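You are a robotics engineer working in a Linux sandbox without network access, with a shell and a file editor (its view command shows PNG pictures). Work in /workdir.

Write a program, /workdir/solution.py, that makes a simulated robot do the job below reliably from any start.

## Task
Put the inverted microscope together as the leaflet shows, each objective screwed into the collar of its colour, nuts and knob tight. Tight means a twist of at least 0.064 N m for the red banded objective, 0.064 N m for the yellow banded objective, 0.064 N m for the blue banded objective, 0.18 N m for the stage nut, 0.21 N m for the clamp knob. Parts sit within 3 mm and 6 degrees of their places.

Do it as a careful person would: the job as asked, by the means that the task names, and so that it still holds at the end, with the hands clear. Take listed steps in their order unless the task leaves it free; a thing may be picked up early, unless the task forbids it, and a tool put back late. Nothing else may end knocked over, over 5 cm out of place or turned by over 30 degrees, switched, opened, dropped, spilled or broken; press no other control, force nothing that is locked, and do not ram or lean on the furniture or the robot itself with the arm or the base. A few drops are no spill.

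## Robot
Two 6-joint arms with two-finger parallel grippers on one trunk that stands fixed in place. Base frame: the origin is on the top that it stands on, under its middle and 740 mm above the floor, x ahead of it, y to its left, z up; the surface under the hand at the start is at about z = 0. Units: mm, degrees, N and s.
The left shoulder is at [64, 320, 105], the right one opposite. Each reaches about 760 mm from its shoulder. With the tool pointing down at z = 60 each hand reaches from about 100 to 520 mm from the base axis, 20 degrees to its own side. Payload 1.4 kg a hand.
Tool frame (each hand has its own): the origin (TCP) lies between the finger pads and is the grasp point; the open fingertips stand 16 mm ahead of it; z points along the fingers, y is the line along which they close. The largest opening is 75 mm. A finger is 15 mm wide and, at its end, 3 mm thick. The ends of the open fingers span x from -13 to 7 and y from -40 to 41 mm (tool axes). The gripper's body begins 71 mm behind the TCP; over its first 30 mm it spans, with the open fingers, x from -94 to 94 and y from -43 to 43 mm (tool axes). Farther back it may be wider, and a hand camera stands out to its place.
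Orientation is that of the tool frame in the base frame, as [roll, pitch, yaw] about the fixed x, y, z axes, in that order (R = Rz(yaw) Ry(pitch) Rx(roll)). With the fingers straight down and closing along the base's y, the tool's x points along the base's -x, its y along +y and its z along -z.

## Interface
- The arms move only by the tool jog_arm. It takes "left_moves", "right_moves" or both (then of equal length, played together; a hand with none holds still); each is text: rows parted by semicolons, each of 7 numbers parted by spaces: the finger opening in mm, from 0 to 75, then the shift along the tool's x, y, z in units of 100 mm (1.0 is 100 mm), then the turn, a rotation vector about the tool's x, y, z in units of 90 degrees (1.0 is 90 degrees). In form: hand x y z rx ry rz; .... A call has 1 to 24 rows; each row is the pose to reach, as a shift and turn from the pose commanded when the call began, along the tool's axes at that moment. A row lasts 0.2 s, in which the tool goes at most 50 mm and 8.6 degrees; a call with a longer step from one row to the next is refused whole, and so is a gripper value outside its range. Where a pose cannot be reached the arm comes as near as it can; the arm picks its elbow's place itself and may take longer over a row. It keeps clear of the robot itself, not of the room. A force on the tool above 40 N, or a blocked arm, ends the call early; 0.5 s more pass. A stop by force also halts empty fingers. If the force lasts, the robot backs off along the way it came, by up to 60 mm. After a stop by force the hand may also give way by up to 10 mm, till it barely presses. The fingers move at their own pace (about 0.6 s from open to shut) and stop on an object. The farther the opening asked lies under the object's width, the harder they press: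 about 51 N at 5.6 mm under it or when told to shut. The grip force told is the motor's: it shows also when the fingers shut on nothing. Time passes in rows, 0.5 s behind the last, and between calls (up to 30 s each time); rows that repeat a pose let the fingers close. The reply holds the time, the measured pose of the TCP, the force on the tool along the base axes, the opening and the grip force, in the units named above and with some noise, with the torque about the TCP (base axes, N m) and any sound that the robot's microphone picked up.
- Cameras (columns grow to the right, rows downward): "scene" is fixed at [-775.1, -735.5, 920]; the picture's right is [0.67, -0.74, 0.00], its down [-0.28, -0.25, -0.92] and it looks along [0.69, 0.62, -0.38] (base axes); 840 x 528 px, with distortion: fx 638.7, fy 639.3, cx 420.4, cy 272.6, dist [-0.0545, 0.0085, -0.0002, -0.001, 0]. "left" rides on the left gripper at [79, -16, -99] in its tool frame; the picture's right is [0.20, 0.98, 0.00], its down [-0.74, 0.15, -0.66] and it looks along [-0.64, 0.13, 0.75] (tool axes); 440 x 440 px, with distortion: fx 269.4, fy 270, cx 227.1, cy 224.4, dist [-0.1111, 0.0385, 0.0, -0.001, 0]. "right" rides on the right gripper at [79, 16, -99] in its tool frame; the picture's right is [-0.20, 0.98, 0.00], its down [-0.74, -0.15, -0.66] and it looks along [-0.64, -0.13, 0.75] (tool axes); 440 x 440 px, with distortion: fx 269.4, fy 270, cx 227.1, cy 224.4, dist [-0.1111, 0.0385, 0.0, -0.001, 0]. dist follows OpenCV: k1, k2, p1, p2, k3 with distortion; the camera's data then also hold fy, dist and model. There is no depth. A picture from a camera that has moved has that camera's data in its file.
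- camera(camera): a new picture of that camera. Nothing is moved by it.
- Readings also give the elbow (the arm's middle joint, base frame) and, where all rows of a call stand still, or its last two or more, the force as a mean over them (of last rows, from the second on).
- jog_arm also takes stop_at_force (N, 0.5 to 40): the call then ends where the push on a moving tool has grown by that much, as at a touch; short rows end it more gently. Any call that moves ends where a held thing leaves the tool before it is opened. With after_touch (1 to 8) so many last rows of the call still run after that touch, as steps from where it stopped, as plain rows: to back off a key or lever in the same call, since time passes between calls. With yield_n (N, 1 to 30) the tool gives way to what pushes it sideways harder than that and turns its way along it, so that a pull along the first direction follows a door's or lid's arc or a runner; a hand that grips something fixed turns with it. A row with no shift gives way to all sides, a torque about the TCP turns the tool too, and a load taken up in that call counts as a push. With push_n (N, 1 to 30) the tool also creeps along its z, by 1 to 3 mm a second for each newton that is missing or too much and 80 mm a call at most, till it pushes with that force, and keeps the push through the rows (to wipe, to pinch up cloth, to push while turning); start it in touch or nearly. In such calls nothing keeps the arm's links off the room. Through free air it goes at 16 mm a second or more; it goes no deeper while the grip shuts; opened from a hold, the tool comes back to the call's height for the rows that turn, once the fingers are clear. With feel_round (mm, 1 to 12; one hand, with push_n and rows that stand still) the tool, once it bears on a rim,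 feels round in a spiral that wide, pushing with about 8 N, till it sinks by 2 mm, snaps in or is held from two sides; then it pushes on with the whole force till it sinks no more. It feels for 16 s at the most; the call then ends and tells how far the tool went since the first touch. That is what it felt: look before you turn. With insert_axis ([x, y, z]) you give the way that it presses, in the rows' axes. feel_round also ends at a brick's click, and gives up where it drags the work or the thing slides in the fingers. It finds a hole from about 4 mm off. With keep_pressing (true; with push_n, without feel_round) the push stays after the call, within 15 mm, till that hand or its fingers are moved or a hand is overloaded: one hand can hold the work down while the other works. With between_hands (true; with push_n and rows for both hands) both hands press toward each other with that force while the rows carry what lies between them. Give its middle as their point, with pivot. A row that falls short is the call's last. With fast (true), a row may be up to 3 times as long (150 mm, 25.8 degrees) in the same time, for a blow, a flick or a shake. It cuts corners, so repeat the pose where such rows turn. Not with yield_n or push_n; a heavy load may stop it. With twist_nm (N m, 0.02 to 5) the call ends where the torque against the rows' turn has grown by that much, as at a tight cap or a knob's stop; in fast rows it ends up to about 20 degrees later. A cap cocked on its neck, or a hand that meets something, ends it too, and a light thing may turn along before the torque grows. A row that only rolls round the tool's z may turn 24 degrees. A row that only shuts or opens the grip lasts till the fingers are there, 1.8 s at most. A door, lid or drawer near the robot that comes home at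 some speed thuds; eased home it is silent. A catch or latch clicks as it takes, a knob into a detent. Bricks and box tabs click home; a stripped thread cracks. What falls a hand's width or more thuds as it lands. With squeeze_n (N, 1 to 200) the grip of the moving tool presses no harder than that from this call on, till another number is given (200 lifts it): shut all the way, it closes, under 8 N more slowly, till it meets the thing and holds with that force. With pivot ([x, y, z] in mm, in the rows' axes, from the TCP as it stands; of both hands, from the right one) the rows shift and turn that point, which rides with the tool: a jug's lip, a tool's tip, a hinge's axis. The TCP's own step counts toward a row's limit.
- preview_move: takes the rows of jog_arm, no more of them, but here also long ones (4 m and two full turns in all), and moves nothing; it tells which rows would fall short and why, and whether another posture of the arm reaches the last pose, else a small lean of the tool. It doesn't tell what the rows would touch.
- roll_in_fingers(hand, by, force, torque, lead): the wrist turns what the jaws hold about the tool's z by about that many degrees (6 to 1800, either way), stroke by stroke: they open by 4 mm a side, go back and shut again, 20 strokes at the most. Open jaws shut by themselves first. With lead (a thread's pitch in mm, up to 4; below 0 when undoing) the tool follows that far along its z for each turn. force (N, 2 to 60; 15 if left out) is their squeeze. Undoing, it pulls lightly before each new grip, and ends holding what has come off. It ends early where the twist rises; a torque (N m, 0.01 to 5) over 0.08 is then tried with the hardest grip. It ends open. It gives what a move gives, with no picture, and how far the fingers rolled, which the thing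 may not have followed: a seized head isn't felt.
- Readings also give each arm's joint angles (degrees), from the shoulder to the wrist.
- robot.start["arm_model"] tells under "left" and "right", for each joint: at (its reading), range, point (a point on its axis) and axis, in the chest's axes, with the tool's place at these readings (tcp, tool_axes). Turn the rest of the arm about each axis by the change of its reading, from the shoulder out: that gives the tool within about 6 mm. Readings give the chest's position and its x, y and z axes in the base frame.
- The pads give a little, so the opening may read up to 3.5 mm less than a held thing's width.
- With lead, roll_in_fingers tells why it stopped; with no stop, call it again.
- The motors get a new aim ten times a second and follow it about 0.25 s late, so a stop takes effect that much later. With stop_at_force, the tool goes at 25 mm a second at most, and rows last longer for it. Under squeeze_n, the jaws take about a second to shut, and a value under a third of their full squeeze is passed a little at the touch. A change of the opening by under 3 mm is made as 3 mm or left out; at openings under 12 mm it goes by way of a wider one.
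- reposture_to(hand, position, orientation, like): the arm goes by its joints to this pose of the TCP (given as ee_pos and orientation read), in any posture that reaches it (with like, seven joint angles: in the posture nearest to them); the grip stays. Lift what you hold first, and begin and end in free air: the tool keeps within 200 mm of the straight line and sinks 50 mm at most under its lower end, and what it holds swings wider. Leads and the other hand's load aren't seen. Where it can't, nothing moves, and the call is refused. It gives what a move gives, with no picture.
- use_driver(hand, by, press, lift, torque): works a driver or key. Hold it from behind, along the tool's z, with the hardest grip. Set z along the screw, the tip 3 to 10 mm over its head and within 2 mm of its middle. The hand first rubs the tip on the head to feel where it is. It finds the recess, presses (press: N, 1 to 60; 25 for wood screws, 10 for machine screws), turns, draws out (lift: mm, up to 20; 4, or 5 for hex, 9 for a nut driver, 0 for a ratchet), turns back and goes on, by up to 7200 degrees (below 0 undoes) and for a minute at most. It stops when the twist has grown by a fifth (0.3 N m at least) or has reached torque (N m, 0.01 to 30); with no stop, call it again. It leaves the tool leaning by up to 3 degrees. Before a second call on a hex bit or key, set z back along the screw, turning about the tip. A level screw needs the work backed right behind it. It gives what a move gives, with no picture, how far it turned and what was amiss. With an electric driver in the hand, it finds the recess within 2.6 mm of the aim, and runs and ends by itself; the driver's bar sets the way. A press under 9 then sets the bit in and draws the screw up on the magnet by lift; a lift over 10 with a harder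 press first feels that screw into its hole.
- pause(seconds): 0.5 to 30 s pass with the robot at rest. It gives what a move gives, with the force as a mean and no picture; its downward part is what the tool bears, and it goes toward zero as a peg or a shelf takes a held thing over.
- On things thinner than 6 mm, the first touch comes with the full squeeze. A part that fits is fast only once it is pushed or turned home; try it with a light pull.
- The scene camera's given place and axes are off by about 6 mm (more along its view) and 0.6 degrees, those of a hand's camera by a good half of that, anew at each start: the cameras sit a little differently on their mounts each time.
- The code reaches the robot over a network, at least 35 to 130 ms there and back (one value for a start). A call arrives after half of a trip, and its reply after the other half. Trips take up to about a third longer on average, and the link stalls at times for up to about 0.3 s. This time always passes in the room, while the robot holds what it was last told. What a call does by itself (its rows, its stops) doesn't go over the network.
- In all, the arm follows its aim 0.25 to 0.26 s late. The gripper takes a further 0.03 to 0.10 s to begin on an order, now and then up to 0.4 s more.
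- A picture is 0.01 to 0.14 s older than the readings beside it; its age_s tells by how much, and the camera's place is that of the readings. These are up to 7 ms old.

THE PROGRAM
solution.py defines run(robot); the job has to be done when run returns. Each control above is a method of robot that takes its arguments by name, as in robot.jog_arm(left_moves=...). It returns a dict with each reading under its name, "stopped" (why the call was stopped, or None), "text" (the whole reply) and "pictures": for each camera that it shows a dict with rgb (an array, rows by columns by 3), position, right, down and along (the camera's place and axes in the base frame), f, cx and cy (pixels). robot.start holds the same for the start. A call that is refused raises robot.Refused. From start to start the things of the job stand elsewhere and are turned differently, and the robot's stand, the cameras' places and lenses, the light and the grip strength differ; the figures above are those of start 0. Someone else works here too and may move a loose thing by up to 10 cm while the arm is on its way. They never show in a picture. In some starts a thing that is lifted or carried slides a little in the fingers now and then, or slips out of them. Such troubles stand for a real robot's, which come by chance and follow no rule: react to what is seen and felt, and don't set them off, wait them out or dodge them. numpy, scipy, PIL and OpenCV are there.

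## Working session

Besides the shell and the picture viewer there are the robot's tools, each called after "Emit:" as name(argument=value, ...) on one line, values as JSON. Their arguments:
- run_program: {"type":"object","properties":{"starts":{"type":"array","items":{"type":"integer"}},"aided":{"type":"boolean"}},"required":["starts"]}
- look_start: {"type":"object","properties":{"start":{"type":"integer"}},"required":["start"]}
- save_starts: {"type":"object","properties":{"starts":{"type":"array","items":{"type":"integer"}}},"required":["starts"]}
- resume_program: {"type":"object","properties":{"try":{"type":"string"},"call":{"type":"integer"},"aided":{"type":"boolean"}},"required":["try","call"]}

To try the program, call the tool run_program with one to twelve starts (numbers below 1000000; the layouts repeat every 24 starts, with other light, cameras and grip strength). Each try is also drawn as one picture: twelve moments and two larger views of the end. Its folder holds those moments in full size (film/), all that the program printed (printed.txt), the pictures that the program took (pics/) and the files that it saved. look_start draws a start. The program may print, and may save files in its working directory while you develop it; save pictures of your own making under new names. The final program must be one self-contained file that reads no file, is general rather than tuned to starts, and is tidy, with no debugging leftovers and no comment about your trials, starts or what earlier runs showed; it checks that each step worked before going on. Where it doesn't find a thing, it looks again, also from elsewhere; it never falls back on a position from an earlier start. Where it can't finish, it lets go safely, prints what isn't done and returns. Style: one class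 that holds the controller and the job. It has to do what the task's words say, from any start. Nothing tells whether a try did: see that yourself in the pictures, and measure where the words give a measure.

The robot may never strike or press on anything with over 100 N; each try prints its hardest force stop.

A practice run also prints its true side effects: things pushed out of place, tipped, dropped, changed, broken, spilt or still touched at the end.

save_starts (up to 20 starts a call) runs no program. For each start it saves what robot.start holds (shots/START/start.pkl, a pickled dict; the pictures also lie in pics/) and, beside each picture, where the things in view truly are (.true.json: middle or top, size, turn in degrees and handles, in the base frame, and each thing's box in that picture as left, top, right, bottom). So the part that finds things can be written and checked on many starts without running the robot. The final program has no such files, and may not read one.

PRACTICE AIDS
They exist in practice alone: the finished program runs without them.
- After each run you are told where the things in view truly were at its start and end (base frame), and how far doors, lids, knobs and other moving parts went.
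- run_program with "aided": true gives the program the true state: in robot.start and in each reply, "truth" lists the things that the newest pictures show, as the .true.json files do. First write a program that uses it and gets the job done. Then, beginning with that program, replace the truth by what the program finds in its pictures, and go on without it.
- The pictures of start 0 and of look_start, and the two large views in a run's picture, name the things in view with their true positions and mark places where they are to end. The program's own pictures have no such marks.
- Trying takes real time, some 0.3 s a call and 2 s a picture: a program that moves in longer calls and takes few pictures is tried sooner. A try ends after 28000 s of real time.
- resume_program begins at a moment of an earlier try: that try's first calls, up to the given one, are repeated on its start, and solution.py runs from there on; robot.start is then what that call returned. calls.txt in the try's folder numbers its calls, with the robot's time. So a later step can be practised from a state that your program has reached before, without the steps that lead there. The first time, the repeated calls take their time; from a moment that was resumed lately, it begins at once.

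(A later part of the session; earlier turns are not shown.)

```bash
cd /workdir; sed -n 321,611p src/b_see.py
```

```text
                clear, weight = 0 * offset, .2
            else:
                offset, clear = measure(view, edges, pixel, reach, room if reach <= 3 else None)
                weight = clear * (room.min(1) > 2.2) / (1 + (offset / (.25 * reach)) ** 2) / (.17 * reach) ** 2
            weight = weight * np.minimum(1, 5 / np.bincount(edges.curve)[edges.curve])
            slope = np.stack([((project(view, point + .01 * axis) - pixel) * edges.normal).sum(1) / .01
                              for axis in (X, Y, Z)], -1) @ camera[:3, :3].T
            rows = np.c_[slope, np.cross(carry(camera, point), slope)]
            information, pull = np.zeros_like(self.cov), np.zeros_like(state)
            for index in np.unique(edges.owner):
                mine, motion = edges.owner == index, motions[id(owners[index])] - motions[arm.name]
                weighted = rows[mine].T * weight[mine]
                information += motion.T @ (weighted @ rows[mine]) @ motion
                pull += motion.T @ (weighted @ (offset[mine] + rows[mine] @ (motion @ (state - self.state))))
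            gain = np.linalg.inv(np.eye(len(state)) + information @ self.cov)
            cov = self.cov @ gain
            state, surprise = self.state + cov @ pull, (gain @ pull) @ cov @ pull
        plain = edges.sides[:, 0] == edges.sides[:, 1]
        count = np.where(plain, .3, 1) * np.where(room.min(1) > 2.2, 1, .2)
        agreed = np.bincount(edges.owner, count * (clear > .2) * (abs(offset) < .9), len(owners))
        extent = np.bincount(edges.owner, count, len(owners))
        return Record(state=state, cov=(cov + cov.T) / 2, surprise=surprise, agreed=agreed.sum(), expected=extent.sum(),
                      quality={id(owners[i]): agreed[i] / (extent[i] + 1) for i in subjects},
                      extent={id(owners[i]): extent[i] for i in subjects})

    def believe(self, fit):
        self.state, self.cov = fit.state, fit.cov

    def search(self, view, kind, tilt, level):
        """The likeliest poses of a kind of thing resting at some level, and in a camera that may be tilted."""
        body, camera, period = MODELS[kind], self.camera(view.arm) @ spin(X, tilt), PERIOD.get(kind, 0)
        slack, anchor = slack_for(body), body.centre * (kind != 'leaflet')
        rows, columns = view.open.shape
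        pixels = grid(np.arange(0, columns, slack), np.arange(0, rows, slack))
        points = self.on_level(camera, rays_of(view, pixels), anchor[2] + level)
        distance = norm(points - camera[:3, 3])
        pixel_size = body.radius * view.lens[0, 0] / distance
        keep = self.in_work_area(points) & (distance < 650) & (pixel_size < 330)
        keep &= self.distance_to(self.known(), points) > 0
        if level:
            keep &= self.distance_to(self.known('stand') + self.known('stage plate'), points - (anchor[2] + 2) * Z) < 0
        for stand in self.known('stand'):
            keep &= norm(points - self.place_of(stand)[:3, 3]) < 630
        materials = np.r_[body.cones[:, 10], body.quads[:, 12]]
        key = CREAM if CREAM in materials else int(materials.max() if kind.count('objective') == 0 else materials[3])
        if key != STEEL:
            present = (likeness(view, slack)[key] < .6) | ~view.open
            keep &= cv2.distanceTransform(present.astype(np.uint8), cv2.DIST_L2, 3)[pixels[:, 1], pixels[:, 0]] < .5 * pixel_size
        cells, found = (pixels // (22 * slack)) @ [1, 100], []
        for cell in np.unique(cells[keep]):
            spots = points[keep & (cells == cell)]
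            size = pixel_size[keep & (cells == cell)].mean()
            turns = np.arange(0, 30, np.clip(130 * slack / size, 5, 15)) if period else np.zeros(1)
            away = (spots.mean(0) - camera[:3, 3]) @ [1, 1j, 0]
            for yaw in np.angle(away, True) + [-45, -15, 15] if kind == 'leaflet' else np.arange(0, period or 1, 30):
                frames = pose(spots[:, None], (yaw + turns)[:, None] * Z).reshape(-1, 4, 4) @ pose(-anchor)
                middle = pose(spots.mean(0), (yaw + turns.mean()) * Z) @ pose(-anchor)
                edges = trace(view, [(body, inverse(camera) @ middle)], [0], max(3, size / 7), slack + 1, False)
                rating = rate(view, thinned(edges, 70), inverse(camera) @ frames, slack)
                found.append((rating.max(), frames[rating.argmax()]))
        best = []
        for rating, frame in sorted(found, key=lambda item: -item[0]):
            if rating < .2 or len(best) > slack:
                break
            change = [untwist(inverse(other) @ frame) for other in best]
            if all(norm(c[:3]) > min(.4 * body.radius, 40) or period and abs(c[5]) > 20 for c in change):
                best.append(frame)
        return [(frame, inverse(camera) @ frame) for frame in best]

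    def distance_to(self, things, points):
        """Signed distance from points to the nearest solid of some things, up to 130 mm."""
        flat = points.reshape(-1, 3)
        nearest = np.full(len(flat), 130.)
        for thing in things:
            body = MODELS[thing.kind]
            local = carry(inverse(self.place_of(thing)), flat)
            near = np.flatnonzero(((local - body.centre) ** 2).sum(1) < (body.radius + 130) ** 2)
            for solid in body.solids if len(near) else ():
                beyond = abs(carry(solid[:12].reshape(3, 4), local[near]))
                if not solid[13]:
                    beyond = np.c_[norm(beyond[:, :2]), np.full(len(near), -1e3), beyond[:, 2]]
                beyond -= solid[12:]
                nearest[near] = np.minimum(nearest[near], norm(np.maximum(beyond, 0)) + np.minimum(beyond.max(1), 0))
        return nearest.reshape(points.shape[:-1])

    def calibrate_mount(self, view):
        """Find how the camera sits on the hand from where it sees the fingers."""
        view = Record(**{**vars(view), 'open': view.open | True})
        edges = trace(view, self.scene(view.arm, self.state)[:3], (0, 1), aside=3)
        edges.local = edges.point
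        moves = pose(grid(*[np.arange(-9, 9.1, 1.5)] * 3))
        fits = [self.match(view, [], (4, 3, 2, 2), True, moves[i]) for i in np.argsort(-rate(view, edges, moves, 2))[:4]]
        best = max(fits, key=lambda fit: fit.agreed)
        self.believe(best)
        return best.agreed / best.expected

    def appraise(self, view, thing, state):
        """How well a thing's edges and colours agree with a picture."""
        scene = self.scene(view.arm, state)
        index = self.index_of(thing)
        edges = trace(view, scene, [index], 3)
        return rate(view, edges, scene[index][1][None], 1)[0] if len(edges.curve) else 0

    def hunt(self, view, edges, about, cov, count, slack):
        """The move about some axes that best lays traced edges on the picture, by random trials that narrow down."""
        edges.local, root, draws = edges.point, np.linalg.cholesky(cov), np.zeros((1, 6))
        for stage in range(4):
            draws = self.random.choice(draws, count) + self.random.normal(size=(count, 6)) @ root.T * .6 ** stage
            rating = rate(view, edges, about @ twist(draws) @ inverse(about), max(slack - stage, 2))
            draws = draws[np.argsort(-rating)[:15]]
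        return about @ twist(draws[0]) @ inverse(about)

    def home_in(self, view, thing, frame, seen):
        """Refine a thing's rough pose in the camera, allowing for the camera's errors."""
        body, camera, slack = MODELS[thing.kind], self.camera(view.arm), slack_for(MODELS[thing.kind])
        self.put(thing, frame, ON_TABLE)
        centre = carry(seen, [body.centre])[0]
        about = pose(centre, unit(np.cross(Z, centre)) * np.degrees(np.arccos(unit(centre)[2])))
        motions, aside = self.motions(self.state), 1.2 * slack * norm(centre) / view.lens[0, 0]
        slope = np.linalg.solve(screws(camera @ about), motions[id(thing)] - motions[view.arm.name])
        information = np.linalg.inv(slope @ self.cov @ slope.T) + np.diag(np.array([aside, aside, 99, 5, 5, 5]) ** -2.)
        edges = thinned(trace(view, [(body, seen)], [0], 4, 3, False), 130)
        return self.hunt(view, edges, about, np.linalg.inv(information), 40 * slack ** 2, slack) @ seen

    def try_out(self, view, thing, frame, seen):
        """Fit a thing on the table from a rough pose and its pose in the camera, and tell how convincing it looks."""
        self.put(thing, frame, ON_TABLE)
        guess = seen @ inverse(frame) @ self.camera(view.arm)
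        fit = self.match(view, [thing], (4, 3, 2, 2) if thing.kind in GRIPS else WIDE, guess=guess)
        return np.sqrt(self.appraise(view, thing, fit.state) * fit.quality.get(id(thing), 0)), fit

    def scan(self, view, kinds, tilt=0):
        """Look in a picture for those things of some kinds whose place is not known.

        Things that fell are sought in any posture, and on the stand too.
        """
        def missing(kind):
            return next((thing for thing in self.things if thing.frame is None and thing.part == POSTURES[kind].part
                         and (thing.fell or thing.part == kind)), None)

        finds = []
        for kind in filter(missing, kinds):
            thing = missing(kind)
            thing.kind = kind
            for level in LEVELS if thing.fell and kind in GRIPS else [0]:
                for frame, seen in self.search(view, kind, tilt, level):
                    seen = self.home_in(view, thing, frame, seen)
                    merit, fit = self.try_out(view, thing, frame, seen)
                    finds.append(Record(merit=merit - .03 * (kind != thing.part) - .05 * (level > 0), kind=kind, frame=frame,
                                        seen=seen, centre=self.centre_of(thing, fit.state)))
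                    thing.frame = None
        for find in sorted(finds, key=lambda find: -find.merit):
            thing, room = missing(find.kind), self.distance_to(self.known(), find.centre)
            astray = thing and thing.last is not None and norm((find.centre - thing.last)[:2]) > 250
            if thing and room > 5 and find.merit > (.76 if find.kind == 'leaflet' else .63 if astray else .55):
                thing.kind, thing.trust, thing.proven, view.merit[id(thing)] = find.kind, 0, False, find.merit
                self.believe(self.try_out(view, thing, find.frame, find.seen)[1])
                self.log('FOUND', find.kind, find.merit, untwist(self.place_of(thing))[[0, 1, 2, 5]], [f'{f.kind} {f.merit:.2f}' for f in finds if thing.fell and f.merit > .45])

    def loosen(self, thing, spread, axes):
        """Allow for a thing having moved along some axes, which are given in its carrier."""
        root = np.linalg.solve(screws(thing.frame), screws(axes)) * spread
        self.cov[np.ix_(thing.slots, thing.slots)] += root @ root.T

    def track(self, view, thing, axes, spread, loosen=True):
        """Follow a thing that may have moved along some axes, which are given in its carrier; far if it fits badly."""
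        def quality(fit):
            return fit.quality.get(id(thing), 1)

        def merit(fit):
            return quality(fit) * self.appraise(view, thing, fit.state)

        def likeliest(count, scale):
            draws = self.random.normal(size=(count, 6)) * np.linspace(0, scale, count)[:, None]
            moves = about @ twist(draws * spread) @ inverse(about)
            rating = rate(view, edges, moves, 2) / (1 + norm(draws) / 25 / max(scale - 1, 1))
            return moves[rating.argmax()], rating.max() / max(rating[0], 1e-3)

        scene, index = self.scene(view.arm, self.state), self.index_of(thing)
        edges = thinned(trace(view, scene, [index], 4, 3), 120)
        edges.local, about = edges.point, scene[index][1] @ inverse(thing.frame) @ axes
        levers = norm(np.cross(carry(inverse(about), edges.point)[:, None], np.eye(3))).max(0, initial=30)
        spread = spread * np.r_[1, 1, 1, 30 / levers]
        self.loosen(thing, .07 * spread, axes)
        if len(edges.curve) < 9:
            return
        move, gain = likeliest(4000, 1.5)
        if gain > 1.12:
            self.log('slip', thing.kind, untwist(inverse(about) @ move @ about), gain)
            self.loosen(thing, loosen * .7 * spread, axes)
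            self.believe(self.match(view, [thing], guess=move))
        near, cov = self.match(view, [thing]), self.cov.copy()
        if quality(near) < .6:
            self.loosen(thing, 2 * spread, axes)
            far = max((self.match(view, [thing], WIDE, guess=likeliest(1500, 5)[0]) for _ in range(6)), key=merit)
            self.log('far', thing.kind, quality(near), quality(far), merit(near), merit(far), (far.state - self.state)[thing.slots])
            self.believe(far if merit(far) > max(1.5 * merit(near), .2) else Record(state=self.state, cov=cov))

    def look(self, arm, released=None, spread=None):
        """Take a picture and update everything in it. Things that are plainly not where they were are sought anew.

        A picture that doesn't fit tells nothing while the camera's own place is uncertain.
        """
        view = self.picture(arm)
        if arm.held:
            self.track(view, arm.held, PAD, (3, .3, 4, .7, 5, .5), arm.held.trust > 0)
        things = [thing for thing in self.known() if thing.kind != 'leaflet']
        if released:
            self.believe(self.fit_scene(view, [thing for thing in things if thing is not released]))
            self.track(view, released, released.frame, spread)
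        first = fit = self.match(view, [released]) if released else self.fit_scene(view, things)
        agreement = sum(fit.extent[id(thing)] * (fit.quality[id(thing)] - .5) for thing in things
                        if thing.proven and id(thing) in fit.extent)
        if agreement < 0 and np.trace(self.camera_cov(arm)[:3, :3]) > 12 ** 2:
            self.log('look', view, arm.name, 'not registered')
            return view
        doubted = [id(thing) for thing in things if fit.quality.get(id(thing), 0) < .35 and fit.extent.get(id(thing))]
        if doubted:
            fit = self.fit_scene(view, [thing for thing in things if id(thing) not in doubted and not released])
        self.believe(fit)
        view.merit = {id(thing): np.sqrt(self.appraise(view, thing, self.state) * first.quality[id(thing)])
                      for thing in things if first.extent.get(id(thing), 0) > (120 if thing.kind == 'stand' else 12)}
        self.log('look', view, arm.name, f'{fit.agreed:.0f}/{fit.expected:.0f} s{fit.surprise:.0f}', [(t.kind, view.merit[id(t)]) for t in things if id(t) in view.merit])
        for thing in things:
            if thing.kind == 'lamp pillar' and thing.carrier is None and view.merit.get(id(thing), 1) < .82:
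                self.check_heading(view, thing)
            merit = view.merit.get(id(thing), .5)
            thing.trust = max(min(thing.trust + int(merit > .6) - int(merit < .42) - int(merit < .2), 2), -1)
            thing.proven |= thing.trust > 1
            if thing.trust < 0 and thing.carrier is None:
                self.forget(thing)
        if any(thing.frame is None for thing in self.things):
            for tilt in (0, 3, -3):
                self.scan(view, ['stand'], tilt)
            self.scan(view, ['leaflet'] * len(self.known('stand')))
            if self.known('stand') and (self.known('leaflet') or self.searching):
                self.scan(view, list(GRIPS))
                self.unseen *= 1 - .85 * self.sight(arm, self.camera(arm), self.cells, True)
        return view

    def check_heading(self, view, thing):
        """Fit a nearly square thing afresh, as it is and a quarter turn round, and turn it if that fits clearly better."""
        kept, frame, here = Record(state=self.state.copy(), cov=self.cov.copy()), thing.frame, self.place_of(thing)
        (plain, _), (turned, fit) = (
            self.try_out(view, thing, rough, self.home_in(view, thing, rough, inverse(self.camera(view.arm)) @ rough))
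            for rough in here @ spin(Z, [0, 90]))
        if turned > max(plain, view.merit[id(thing)], .53) + .07:
            self.log('turned', thing.kind, plain, turned)
            view.merit[id(thing)] = turned
        else:
            thing.frame, fit = frame, kept
        self.believe(fit)

    def forget(self, thing):
        """A thing is not where it was: the table round that place has to be searched again."""
        self.log('forget', thing.kind)
        if thing.frame is not None:
            centre = self.centre_of(thing)
            thing.last = centre if thing.proven else thing.last
            apart = norm((self.cells - centre)[:, :2])
            self.unseen = np.maximum(self.unseen, .02 + np.exp(-(apart / 110) ** 2))
        thing.frame = thing.carrier = None

    def camera_cov(self, arm):
        """Covariance of a camera's pose, in its own axes."""
        slope = np.linalg.solve(screws(self.camera(arm)), self.motions(self.state)[arm.name])
        return slope @ self.cov @ slope.T

    def fit_scene(self, view, things):
        """Match a picture with a short and a long reach; if the camera's pose is uncertain, search for that too."""
        def score(fit):
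            return fit.agreed - fit.surprise / 2

        arm, resting = view.arm, [thing for thing in things if not self.is_arm(thing.carrier)]
        fit, cov = max(self.match(view, things), self.match(view, things, WIDE), key=score), self.camera_cov(arm)
        spread = np.sqrt(np.diag(cov))
        doubt = norm(spread[3:5]) + norm(spread[:2]) / 5
        if resting and (doubt > .6 or fit.agreed < .5 * fit.expected):
            edges = thinned(trace(view, self.scene(arm, self.state), [self.index_of(thing) for thing in resting], 7, 4), 200)
            if not len(edges.curve):
                return fit
            edges.local, limit = edges.point, np.clip(2.5 * doubt, 2.4, 10.2)
            span, rolls = np.arange(-limit, limit + .1, .6), int(spread[5] * 1.5)
            turns = grid(span, span, np.arange(-rolls, rolls + 1) * 1.5)
            rating, guesses = rate(view, edges, pose(turn=turns), 3), []
            for _ in range(3):
                guesses.append(pose(turn=turns[rating.argmax()]))
                rating[norm(turns - turns[rating.argmax()]) < 1.6] = 0
            guesses += [self.hunt(view, edges, np.eye(4), 1.5 * cov, 4000, 4) for _ in range(5 * (norm(spread[:3]) > 12))]
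            fit = max([fit] + [self.match(view, things, WIDE, guess=guess) for guess in guesses], key=score)
        return fit
```

```bash
cd /workdir; cat src/c_move.py
```

```text
    # ------------------------------------------------------------ moving

    def joints_for(self, arm, tools):
        """Joint readings that truly put a hand at some poses, and the degrees they have to spare."""
        read = tools
        for _ in range(3):
            read = read @ inverse(chain(arm.base, solve(arm.base, read)[0], self.state[arm.slots])[-1]) @ tools
        return solve(arm.base, read)

    def reading_for(self, arm, tools):
        return chain(arm.base, self.joints_for(arm, tools)[0])[-1]

    def jog(self, arm, reads, hold=0, **options):
        """Send a hand through poses as its motors read them. Returns why it was stopped, if it was."""
        reads = np.array([arm.aim] * int(arm.opening != arm.opened) + [*reads] + [reads[-1]] * hold)
        arm.opened = arm.opening
        for first in range(0, len(reads), 24):
            rows = untwist(inverse(arm.aim) @ reads[first:first + 24]) / np.repeat([100, 90], 3)
            text = ';'.join(' '.join(f'{value:.5f}' for value in (arm.opening, *row)) for row in rows)
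            reply = self.robot.jog_arm(**{arm.name + '_moves': text}, **options)
            self.note(reply)
            arm.aim, arm.parked = reads[first + len(rows) - 1], False
            short = any(words in reply['text'] for words in ('out of reach', 'short by'))
            if reply['stopped'] or short:
                arm.aim = arm.read
            if self.check_load(arm):
                raise RuntimeError('a part slipped out of the fingers')
            if short:
                self.shun(arm, 'the arm could not follow its path')
            if reply['stopped']:
                return reply['stopped']
        return None

    @staticmethod
    def shun(arm, trouble):
        """Give up a move, and keep away from the arm's present posture from now on."""
        arm.blocked = np.vstack([arm.blocked, solve(arm.base, arm.read)[0]])
        raise RuntimeError(trouble)

    def check_load(self, arm):
        """Tell whether a hand has lost its load; that then has to be found again."""
        lost = arm.held and arm.gap < arm.least_gap
        if lost:
            self.forget(arm.held)
            arm.held.fell, arm.held = True, None
        return lost

    def follow(self, arm, tools, pace=1., hold=2, **options):
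        """Take a hand smoothly along closely spaced poses as read."""
        steps = untwist(inverse(tools[:-1]) @ tools[1:])
        length = np.r_[0, np.cumsum(np.maximum(norm(steps[:, :3]) / 36, norm(steps[:, 3:]) / 7) / pace + 1e-9)]
        rows = int(length[-1] + min(2, 1.5 * np.sqrt(length[-1]))) + 1
        speed = np.minimum(np.minimum(np.arange(rows) + 1, rows - np.arange(rows)), 3)
        place = np.interp(np.cumsum(speed) / speed.sum() * length[-1], length, np.arange(len(tools)))
        index = np.minimum(place.astype(int), len(steps) - 1)
        return self.jog(arm, tools[index] @ twist(steps[index] * (place - index)[:, None]), hold, **options)

    def slide(self, arm, goal, pace=.5, **options):
        """Move a hand along a straight line to a true pose."""
        start = self.tool(arm)
        way = start @ twist(np.linspace(0, 1, 6)[:, None] * untwist(inverse(start) @ goal))
        reads = self.reading_for(arm, way)
        return self.follow(arm, np.array([arm.aim, *reads[1:]]), pace, **options)

    def creep(self, arm, goal):
        """Move a hand slowly by what it lacks to a true pose, adding to whatever push it has."""
        lacking = inverse(arm.read) @ self.reading_for(arm, goal)
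        self.follow(arm, np.array([arm.aim, arm.aim @ lacking]), .06, hold=1)

    def back_off(self, arm, length):
        """Leave a part or a seat the way the hand came, as far as the arm reaches."""
        goals = shift(arm.way_out, np.linspace(0, length, 12)) @ self.tool(arm)
        reached = np.cumprod(self.joints_for(arm, goals)[1] > -1).sum()
        self.slide(arm, goals[max(reached - 1, 0)], hold=1)

    def set_fingers(self, arm, opening, squeeze=200):
        arm.opening = float(np.clip(opening, 0, 75))
        self.jog(arm, [arm.aim], 0 if opening else 2, squeeze_n=squeeze)

    def room(self, arm, joints, gap, things, floor, held=None):
        """Least free room round an arm at stacks of joint readings. `held` is a ball cover of its load."""
        frames = chain(arm.base, joints, self.state[arm.slots])
        balls = np.vstack([hand_balls(gap, arm.mount)] + [held] * (held is not None))
        hand, links = carry(frames[-1], balls[:, :3]), link_balls(frames)
        points, radii = np.concatenate([hand, links[..., 9:, :]], -2), np.r_[balls[:, 3], LINK_BALLS[9:, 4]]
        own = np.concatenate([links[..., :9, :], np.broadcast_to(LINK_BALLS[:9, 4:], links[..., :9, :1].shape)], -1)
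        fixed = np.vstack([TRUNK] + [FOOT_PLATE + [*other.base[:3, 3], 0] for other in self.arms])
        over_floor = points[..., 2] - floor - 8 * np.r_[(balls[:, 2] < -60) & (balls[:, 3] > 1), LINK_BALLS[9:, 4] > 0]
        rooms = [(np.minimum(self.distance_to(things, points) - 8 * (radii > 15), over_floor) - radii).min(-1),
                 (self.distance_to(things, links[..., 4:9, :]) - LINK_BALLS[4:9, 4] - 8).min(-1),
                 3 * (between(hand, balls[:, 3], own) - 18), 3 * (between(points, radii, fixed) - 22)]
        if len(arm.blocked):
            rooms.append(10 * (norm(joints[..., None, :] - arm.blocked).min(-1) - 5))
        return np.minimum.reduce(rooms)

    def free_room(self, arm, joints):
        """Room for a journey: high over things not yet found, wide of the free pillar, and with the dish level."""
        things = [thing for thing in self.known() if not self.is_arm(thing.carrier)]
        in_hand = arm.held and inverse(self.tool(arm)) @ self.place_of(arm.held)
        held = arm.held and cover(MODELS[arm.held.kind], in_hand)
        pillar = self.known('lamp pillar')
        floor = LOW if self.known('stand') and (arm.held or pillar and pillar[0].trust > 0) else HIGH
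        room = self.room(arm, joints, arm.gap, things, floor - 22, held)
        if pillar and pillar[0].carrier is None:
            beside = self.room(arm, joints, arm.gap, pillar, -99, held)
            room = np.minimum(room, np.maximum(.4 * beside, beside - 35))
        if arm.held and arm.held.kind == 'culture dish':
            lean = norm((chain(arm.base, joints, self.state[arm.slots])[-1] @ in_hand)[..., :2, 2])
            room = np.minimum(room, 4 * (13 - np.degrees(lean)))
        return room

    def route(self, arm, ends, margin):
        """The shortest way between two postures through random raised ones that keeps some margin, as straight legs."""
        upright = arm.held is not None and arm.held.kind == 'culture dish'
        share = self.random.choice([0, 0, .15, .3, .5, .7, .85, 1, 1], (400, 1))
        tools = chain(arm.base, ends[0] + share * (ends[1] - ends[0]))[-1]
        outward = unit((tools[:, :3, 3] - arm.base[:3, 3]) * [1, 1, 0])
        offsets = self.random.uniform((-170, -60, 0, 0, -50), (50, 60, 190, 35 * (not upright), 50), (400, 5))
        out, side, up, lean, turn = (offsets * self.random.uniform(.2, 1.2, (400, 1))).T[..., None]
        tools[:, :3, :3] = (pose(turn=-lean * np.cross(Z, outward)) @ pose(turn=turn * Z) @ tools)[:, :3, :3]
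        tools[:, :3, 3] += out * outward + side * np.cross(Z, outward) + up * Z
        vias, spare = solve(arm.base, tools)
        vias = vias[spare > 2]
        nodes = np.r_[ends, vias[self.free_room(arm, vias) > margin + 2][:70]]
        tips, rooms = chain(arm.base, ends)[-1][:, :3, 3], self.free_room(arm, ends)
        lengths = norm((nodes[:, None] - nodes) * [7, 6, 6, 4, 3, 1.5]) + 30
        legs = {}
        while len(legs) < 250:
            before = shortest_path(lengths, directed=False, indices=0, return_predecessors=True)[1]
            if before[1] < 0:
                break
            way = [1]
            while way[0]:
                way.insert(0, before[way[0]])
            unchecked = [leg for leg in zip(way, way[1:]) if leg not in legs]
            if not unchecked:
                self.log('travel', arm.name, nodes[way].round(), len(legs), rooms, margin)
                return [legs[leg] for leg in zip(way, way[1:])]
            a, b = unchecked[0]
            joints = legs[a, b] = np.linspace(nodes[a], nodes[b], 3 + int(lengths[a, b] / 14))
            gone = norm(chain(arm.base, joints)[-1][:, None, :3, 3] - tips)
            if (self.free_room(arm, joints) < np.minimum((rooms - 2 + margin * gone / 100).min(1), margin)).any():
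                lengths[a, b] = lengths[b, a] = 0
        return None

    def travel(self, arm, goal):
        """Take a hand round all things to a true pose."""
        end, spare = self.joints_for(arm, goal)
        if spare < 0:
            raise RuntimeError('a pose is out of reach')
        ends = np.array([solve(arm.base, arm.read)[0], end])
        legs = next(filter(None, (self.route(arm, ends, margin) for margin in (20, 16, 12, 9, 7, 5))), None)
        if not legs:
            raise RuntimeError('there is no free way for the arm')
        arm.aim, arm.way_out = arm.read, None
        for leg in legs:
            if self.follow(arm, chain(arm.base, leg)[-1], .6 if arm.held else 1, 2 * (leg is legs[-1])):
                self.shun(arm, 'the arm met something on its way')

    def lookout(self, arm, heading, reach, height, pitch, turn=0):
        """A pose of the hand in the axes of its arm; all numbers may be stacks."""
        place = np.multiply.outer(reach, X) + np.multiply.outer(height, Z)
        return arm.base @ spin(Z, heading) @ pose(place) @ spin(Z, turn) @ spin(Y, 180 - np.asarray(pitch))

    def park(self, arm):
        if not arm.parked:
            self.travel(arm, self.lookout(arm, 95 if arm.name == 'left' else -30, 240, 225, 22))
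            arm.parked = True

    def give_way_to(self, arm):
        self.park(self.arms[arm is self.arms[0]])

    # ------------------------------------------------------------ searching

    def sight(self, arm, cameras, points, hidden=False):
        """How well a hand's camera shows some points from each of many poses, from 0 to 1."""
        local = carry(inverse(cameras), points)
        pixel = project(arm.view, local)
        u, v = np.moveaxis(np.clip(pixel, 0, np.array(arm.view.open.shape[::-1]) - 1).astype(int), -1, 0)
        steep = (cameras[..., None, 2, 3] - points[:, 2]) / norm(local)
        value = arm.inner[v, u] * (local[..., 2] > 60) * np.clip(1.7 - norm(local) / 300, 0, 1) * np.clip(3 * steep - .6, 0, 1)
        if hidden:
            scene = [(MODELS[thing.kind], inverse(cameras) @ self.place_of(thing)) for thing in self.known()]
            shown = np.flatnonzero(value)
            value[shown] *= cast(scene, unit(local[shown]))[0] > norm(local[shown]) - 45
        return value

    def vantage(self, arm, points, weights):
        """Go to where a hand's camera best shows some points, and look."""
        here = solve(arm.base, arm.read)[0]
        first = -90 if arm.name == 'left' else -15
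        near = 480 if self.known('leaflet') else 260
        tools = self.lookout(arm, *self.random.uniform((first, 130, 90, 0, -75), (100, near, 250, 40, 75), (900, 5)).T)
        joints, spare = self.joints_for(arm, tools)
        keep = spare > 3
        keep[keep] = self.free_room(arm, joints[keep]) > 22 + min(self.doubt(arm, arm.read), 20)
        if not keep.any():
            raise RuntimeError('there is no free place to look from')
        tools, cameras = tools[keep], tools[keep] @ arm.mount
        ease = self.random.uniform(.85, 1, len(tools)) / (1 + abs(joints[keep] - here)[:, 0] / 200)
        best = np.argsort(-self.sight(arm, cameras, points) @ weights * ease)[:10]
        gains = [self.sight(arm, cameras[i], points, True) @ weights * ease[i] for i in best]
        self.travel(arm, tools[best[np.argmax(gains)]])
        return self.look(arm)

    def doubt(self, arm, tool, thing=None):
        """Spread of a hand's true place at a pose, as seen from a thing if one is given."""
        errors = self.state[arm.slots] + .01 * np.eye(len(arm.slots) + 1, len(arm.slots), -1)
        tips = chain(arm.base, solve(arm.base, tool)[0], errors)[-1][:, :3, 3]
        slope = np.zeros((3, len(self.state)))
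        slope[:, arm.slots] = (tips[1:] - tips[0]).T / .01
        if thing:
            motion = self.motions(self.state)[id(thing)]
            slope -= motion[:3] + np.cross(motion[3:].T, tips[0]).T
        return np.sqrt(np.trace(slope @ self.cov @ slope.T))

    def explore(self):
        """Look at what is left unsearched of the table, and again at things that were seen only once."""
        arm, lost = self.arms[0], any(thing.frame is None for thing in self.things)
        unsure = [self.centre_of(thing) for thing in self.known()
                  if thing.trust < 1 and thing.carrier is None and thing.kind != 'leaflet']
        stand = self.known('stand')
        centre = self.place_of(stand[0])[:3, 3] if stand else arm.base[:3, 3] + 250 * X
        weights = self.unseen * np.exp(-(norm(self.cells - centre) / 480) ** 4) * (self.distance_to(self.known(), self.cells) > 0)
        self.searching = True
        self.give_way_to(arm)
        self.vantage(arm, np.vstack([self.cells, *unsure]), np.r_[weights * lost, [8] * len(unsure)])

    def survey(self):
        """Calibrate both cameras and find everything."""
        for arm in self.arms:
            arm.view = self.picture(arm)
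            self.calibrate_mount(arm.view)
            border = np.pad(self.picture(arm).open[1:-1, 1:-1], 1).astype(np.uint8)
            arm.inner = np.clip(cv2.distanceTransform(border, cv2.DIST_L2, 3) / 25 - .3, 0, 1)
            here = self.tool(arm)
            heading = solve(arm.base, arm.read)[0][0]
            self.slide(arm, shift(Z, 225 - here[2, 3]) @ here @ pose(turn=-24 * spin(Z, heading)[:3, 1] @ here[:3, :3]), 1)
        left, right = self.arms
        self.park(right)
        for heading, reach in ((0, 140), (20, 140), (-15, 200), (10, 180), (-30, 140), (40, 140), (-8, 130)):
            if not (self.known('stand') and self.known('leaflet')):
                self.travel(left, self.lookout(left, heading, reach, 215, 26))
                self.look(left)
        for count in range(30):
            if all(thing.frame is not None and (thing.trust > 0 or thing.kind == 'leaflet' or count > 12) for thing in self.things):
                break
            self.explore()
        if not self.known('stand'):
            raise RuntimeError('the stand cannot be found')
        self.fitted['stand'] = self.known('stand')[0]
        self.log('CK', 'survey')
```

```bash
cd /workdir; sed -n 1,260p src/d_job.py
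```

```text
    # ------------------------------------------------------------ choosing grips

    def strain(self, arm, tools, axis, rise, gap, things):
        """How awkward each of some hand poses is, with its approach along an axis; infinite where impossible."""
        poses = shift(axis, np.array([0, .3, 1]) * rise) @ tools[..., None, :, :]
        joints, spare = self.joints_for(arm, poses)
        spare, room = spare.min(-1), np.zeros(poses.shape[:-2])
        if (spare > 2).any():
            room[spare > 2] = self.room(arm, joints[spare > 2], gap, things, -8)
        room = np.minimum(room.min(-1), room[..., -1] - 6)
        cost = 40 / np.clip(spare, 2, 20) + 40 / np.clip(room, 1, 10) + abs(joints[..., 0, 4:]) @ [1 / 10, 1 / 30]
        return np.where(room > 1.2, cost + 12 * (arm.name == 'right'), np.inf)

    def others(self, *things):
        return [other for other in self.known() if not any(other is thing for thing in things)]

    def plan(self, thing, start, seat, clear=RISE, without=()):
        """The best arm and grip to take a part from one pose to another. The cost is infinite if there is none."""
        others, period, top = self.others(thing, *without), PERIOD.get(thing.kind), 2 * MODELS[thing.kind].centre[2]
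        seats = seat @ spin(Z, np.arange(0, 360, period or 15))
        plans = []
        for arm in self.arms:
            for style in GRIPS[thing.kind]:
                grips, skew, rise = grip_poses(style, PITCHES), spin(Z, style.skew), max(RISE, top + 15 - style.tip)
                taking = self.strain(arm, start @ skew @ grips, start[:3, 2], rise, style.gap, others)
                tools = seats @ grips[:, :None if period else 1, None]
                giving = self.strain(arm, tools, seat[:3, 2], clear, min(style.width + 10, 75), others)
                cost = taking[..., None] + giving + PITCHES[:, None, None] / 7 + style.handicap
                pitch, turn, which = np.unravel_index(cost.argmin(), cost.shape)
                plans.append(Record(cost=cost.min(), arm=arm, style=style, grip=skew @ grips[pitch, turn], gap=style.gap,
                                    rise=rise, pitch=PITCHES[pitch],
                                    seated=inverse(seat) @ tools[pitch, turn if period else 0, which]))
        return min(plans, key=lambda plan: plan.cost)

    def plan_strokes(self, thing):
        """The arm and grip for turning a screwed part, and the longest stroke that they allow."""
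        style, plans = GRIPS[thing.kind][0], []
        grips, gap = grip_poses(style, PITCHES), style.width + 10
        for arm in self.arms:
            strain = self.strain(arm, self.place_of(thing) @ grips, Z, 25, gap, self.others(thing))
            sweeps = np.maximum.accumulate([np.roll(strain, k, -1) for k in range(15)], 0)
            cost = sweeps + (400 / (np.arange(15) - .9).clip(.1))[:, None, None] + PITCHES[:, None] / 7
            count, pitch, turn = np.unravel_index(cost.argmin(), cost.shape)
            plans.append(Record(cost=cost.min(), arm=arm, style=style, grip=grips[pitch, turn], gap=gap, rise=25,
                                pitch=PITCHES[pitch], stroke=15 * count))
        return min(plans, key=lambda plan: plan.cost)

    def plan_tipping(self, thing, start):
        """The arm and grip for a fallen part that lean halfway toward where it is to be tipped."""
        style, pitches, posture = GRIPS[thing.kind][0], np.array([50, 45, -35, -40]), POSTURES[thing.kind]
        grips, plans = grip_poses(style, pitches), []
        from_top = (inverse(posture.rest) @ grips)[..., 2, 2] < 0
        for arm in self.arms:
            cost = self.strain(arm, start @ grips, Z, RISE, style.gap, self.others(thing))
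            cost[~from_top & (posture.nearer == thing.part)] = np.inf
            pitch, turn = np.unravel_index(cost.argmin(), cost.shape)
            plans.append(Record(cost=cost.min(), arm=arm, style=style, grip=grips[pitch, turn], gap=style.gap, rise=RISE,
                                pitch=pitches[pitch]))
        return min(plans, key=lambda plan: plan.cost)

    def free_spots(self, thing, arm):
        """Poses for a part on free table in front of an arm, the roomiest first."""
        body, first = MODELS[thing.kind], -80 if arm.name == 'left' else -10
        heading, reach, turn = self.random.uniform((first, 200, 0), (80, 480, 360), (4000, 3)).T
        spots = arm.base @ spin(Z, heading) @ shift(X, reach) @ spin(Z, turn) @ pose(-body.centre * [1, 1, 0])
        points = carry(spots, cover(body, np.eye(4))[:, :3])
        room = np.minimum.reduce([self.distance_to(self.others(thing), points), norm(points[..., :2]) - 110,
                                  norm((points - arm.base[:3, 3])[..., :2]) - 130]).min(1)
        return spots[np.argsort(-room)[:(room > 25).sum()]]

    # ------------------------------------------------------------ picking up

    def confirm(self, arm, thing):
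        """Look at a thing again, and give it up if it is not where it was."""
        kind, before = thing.kind, self.place_of(thing)
        merit = self.look(arm).merit.get(id(thing), .5)
        if merit < (.45 if thing.carrier is None else .25) and thing.frame is not None and thing.trust < 2:
            self.forget(thing)
        change = untwist(inverse(before) @ self.place_of(thing))
        if thing.kind != kind or norm(change[:3]) > 12 or norm(change[3:]) > 10:
            raise RuntimeError(f'the {kind} has been moved')

    def reach_for(self, thing, plan):
        """Put the open fingers round a part."""
        arm = plan.arm
        self.give_way_to(arm)
        for count in range(9):
            if self.doubt(arm, self.place_of(thing) @ plan.grip, thing) < max(4, 2 * count - 2):
                break
            points = np.array([self.place_of(other)[:3, 3] for other in self.known()])
            self.vantage(arm, points, np.exp(-norm(points - self.place_of(thing)[:3, 3]) / 150))
        else:
            raise RuntimeError(f'the {arm.name} camera finds nothing to go by')
        arm.opening = plan.gap
        self.travel(arm, self.place_of(thing) @ shift(Z, plan.rise) @ plan.grip)
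        arm.entry, arm.way_out = self.tool(arm), self.place_of(thing)[:3, 2]
        for height in (2, 0, 0):
            if height or norm(self.pad_offset(thing, plan)[:3]) > 1.6:
                if height:
                    self.confirm(arm, thing)
                arm.aim = arm.read
                if self.slide(arm, self.place_of(thing) @ shift(Z, height) @ plan.grip, stop_at_force=15):
                    raise RuntimeError(f'the fingers met something beside the {thing.kind}')
                if height:
                    self.confirm(arm, thing)

    def pad_offset(self, thing, plan):
        """From the pads to where they should be on a part."""
        return untwist(inverse(self.tool(plan.arm) @ PAD) @ self.place_of(thing) @ plan.grip @ PAD)

    def take(self, thing, plan):
        arm, style = plan.arm, plan.style
        self.log('plan', thing.kind, arm.name, 'cost', plan.cost, 'pitch', plan.pitch, 'width', style.width, 'skew', style.skew, self.joints_for(arm, self.place_of(thing) @ plan.grip)[0].round())
        self.reach_for(thing, plan)
        self.set_fingers(arm, 0, style.squeeze)
        offset = self.pad_offset(thing, plan)
        self.log('gripped', arm.gap, style.width, offset, self.robot.last[arm.name + '_gripper_force'])
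        if not -5 - style.squash < arm.gap - style.width < 3:
            self.set_fingers(arm, plan.gap)
            raise RuntimeError(f'the fingers missed the {thing.kind}')
        in_hand = PAD @ twist(offset * [1, 0, 1, 0, 1, 0]) @ inverse(plan.grip @ PAD) @ spin(Z, style.skew)
        self.put(thing, in_hand, (2, .3, .6, .7, 1.5, .7), arm, PAD @ spin(Y, plan.pitch))
        arm.held, arm.width, arm.least_gap, thing.trust = thing, style.width, style.width - 6 - style.squash, 0
        self.back_off(arm, plan.rise)
        self.look(arm)
        thing.trust, thing.proven = 2, True
        self.log('in hand', self.pad_offset(thing, plan), arm.gap, arm.force)

    # ------------------------------------------------------------ putting on

    def seat_of(self, step):
        return self.place_of(self.fitted[step.host]) @ step.seat if step.host else step.seat

    def miss(self, thing, step):
        """A part's offset from its seat, leaving out turns that make no difference."""
        offset = inverse(self.seat_of(step)) @ self.place_of(thing)
        return untwist(offset @ spin(Z, -idle_turn(thing.kind, offset)))

    def hand_for(self, arm, step, height, plan=None):
        """The pose of a hand that holds its part at some height over the seat."""
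        seat, in_hand = self.seat_of(step), inverse(self.tool(arm)) @ self.place_of(arm.held)
        offset = plan.seated @ in_hand if plan else inverse(seat) @ self.place_of(arm.held)
        return seat @ pose(height * Z, idle_turn(step.kind, offset) * Z) @ step.tilt @ inverse(in_hand)

    def line_up(self, arm, step):
        """Bring a held part right over its seat, and look at both."""
        self.slide(arm, self.hand_for(arm, step, step.depth + 7), stop_at_force=15)
        self.look(arm)
        arm.aim = arm.aim @ twist(untwist(inverse(arm.aim) @ arm.read) / 2)
        self.log('lined', self.miss(arm.held, step))

    def insert(self, arm, step):
        """Lower a held part into its seat. Where it bears on a rim, lift it and try a little to the side."""
        thing = arm.held
        for attempt in range(14):
            self.line_up(arm, step)
            if norm(self.miss(thing, step)[:2]) > 8:
                continue
            seat = self.seat_of(step)
            depthwise = unit(np.cross(np.cross(seat[:3, 2], (self.place_of(thing) - self.camera(arm))[:3, 3]), seat[:3, 2]))
            aside = seat[:3, :3] @ spin(Z, 137.5 * attempt)[:3, 0] * np.sqrt(max(attempt - 1, 0)) * .7
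            aside = pose(aside + depthwise * (.6 * aside @ depthwise - UNDERSHOOT.get(thing.kind, 0)))
            self.slide(arm, aside @ self.hand_for(arm, step, step.depth + 2.5), .06, hold=1)
            self.log('  above', self.miss(thing, step), arm.force)
            arm.aim, idle = arm.read, arm.force
            self.creep(arm, aside @ self.hand_for(arm, step, step.depth - 4))
            self.log('pecked', aside[:3, 3], self.miss(thing, step), arm.force)
            if self.miss(thing, step)[2] < step.depth - 1.8 and self.press_home(arm, step, aside, idle):
                return
            self.back_off(arm, step.depth + 7 - self.miss(thing, step)[2])
        raise RuntimeError(f'the {step.name} does not find its seat')

    def press_home(self, arm, step, aside, idle):
        """Push a part that has entered its seat on in short steps, until it is seen to be down.

        The hand gives way to side forces, and nothing that is wedged is forced.
        The long pillar, once it is well in, is left to slide home by its weight.
        """
        thing, axis = arm.held, self.seat_of(step)[:3, 2]
        for _ in range(int(step.depth / 3) + 8):
            push = (arm.force - idle) @ axis
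            side = arm.force - idle - push * axis
            give = pose(unit(side) * np.clip(.3 * (norm(side) - 2), 0, 2.5))
            if self.miss(thing, step)[2] < step.rest + .5 or push > 9:
                merit, miss = self.look(arm).merit.get(id(thing), .5), self.miss(thing, step)
                self.log('seen', self.miss(thing, step))
                if merit < .3 or norm(miss[:2]) > 6 or step.depth > 15 and miss[2] > step.depth - 8:
                    break
                allowed = np.interp(push, (9, 22), (1.7, np.clip((step.depth - step.rest) / 2, 1.7, 3)))
                if miss[2] < step.rest + allowed or step.kind == 'lamp pillar':
                    return True
                if push > 25 or norm(miss[3:5]) > 4 and step.kind != 'eyecup':
                    break
            self.creep(arm, give @ aside @ self.hand_for(arm, step, max(self.miss(thing, step)[2] - 5, step.rest - 2)))
            self.log('pressed', self.miss(thing, step), arm.force - idle, untwist(inverse(arm.read) @ arm.aim))
        return False

    def place(self, thing, step, plan):
        """Carry a held part to its seat or to a spot on the table, and let go of it there."""
        arm = plan.arm
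        self.travel(arm, self.hand_for(arm, step, step.clear, plan))
        self.look(arm)
        arm.aim, arm.entry, arm.way_out = arm.read, self.tool(arm), self.seat_of(step)[:3, 2]
        self.log('CK', step.name, 'brought')
        if step.host:
            self.insert(arm, step)
        else:
            self.line_up(arm, step)
            self.slide(arm, self.hand_for(arm, step, -2.5), .06, stop_at_force=15)
        self.settle(thing, step, step.rest, self.miss(thing, step)[5])
        arm.held = None
        self.let_go(arm, arm.width, max(step.clear, 25))
        self.inspect(arm, thing, step, step.rest)

    def settle(self, thing, step, height, turn=0):
        """Take a part to rest in its seat, and allow for all under it having shifted."""
        seated, lean = step.seat @ pose(height * Z, turn * Z), LEAN.get(thing.kind, .25)
        self.put(thing, seated, (.25, .25, 1.2, lean, lean, 1.5) if step.host else ON_TABLE, self.fitted.get(step.host))
        for link in self.ancestry(thing.carrier):
            lean = LEAN.get(link.kind, .1) / 2
            self.loosen(link, (.15, .15, .3 * (link.carrier is not None), lean, lean, .1 + lean), link.frame)

    def let_go(self, arm, width, rise):
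        self.slide(arm, self.tool(arm), hold=0)
        self.set_fingers(arm, width + 10)
        self.back_off(arm, rise)

    def inspect(self, arm, thing, step, height, least_merit=.3):
        """Look whether a part that was let go rests in its seat or nearby.

        In doubt it is looked at from elsewhere too, and the clearest sight of it decides.
        """
        marks, sights = carry(self.seat_of(step), MODELS[thing.kind].centre * [[1, 1, 1], [1, 1, 2]]), []
        for attempt in range(3):
            if attempt:
                self.vantage(arm, marks, [1, 1])
                self.settle(thing, step, height)
            for spread in ((0, 0, max(3, step.depth / 5), 0, 0, 1) if step.host else (3, 3, 0, 0, 0, 3), (4, 4, 4, 4, 4, 2)):
                merit = self.look(arm, thing, spread).merit.get(id(thing), 0)
                if merit > .45 or thing.frame is None:
                    break
            self.log('inspected', thing.frame is not None and self.miss(thing, step), merit)
            if thing.frame is not None:
                if merit > .45 and (not step.host or self.sits(thing, step, height)):
                    return
                sights.append((merit, thing.frame @ twist(self.state[thing.slots])))
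        merit, frame = max(sights, key=lambda sight: sight[0], default=(0, None))
        if merit < least_merit and not thing.tight:
            self.forget(thing)
            thing.fell = True
            raise RuntimeError(f'the {step.name} has left its seat')
        self.put(thing, frame, (1, 1, 1, .5, .5, 1.5), thing.carrier)
        if step.host and not self.sits(thing, step, height):
            raise RuntimeError(f'the {step.name} does not sit well')

    def seek_in_seat(self, step):
        """Look whether a part that was lost right over its seat has dropped into it."""
        arm, seat = self.arms[0], self.seat_of(step)
        for thing in self.things:
```

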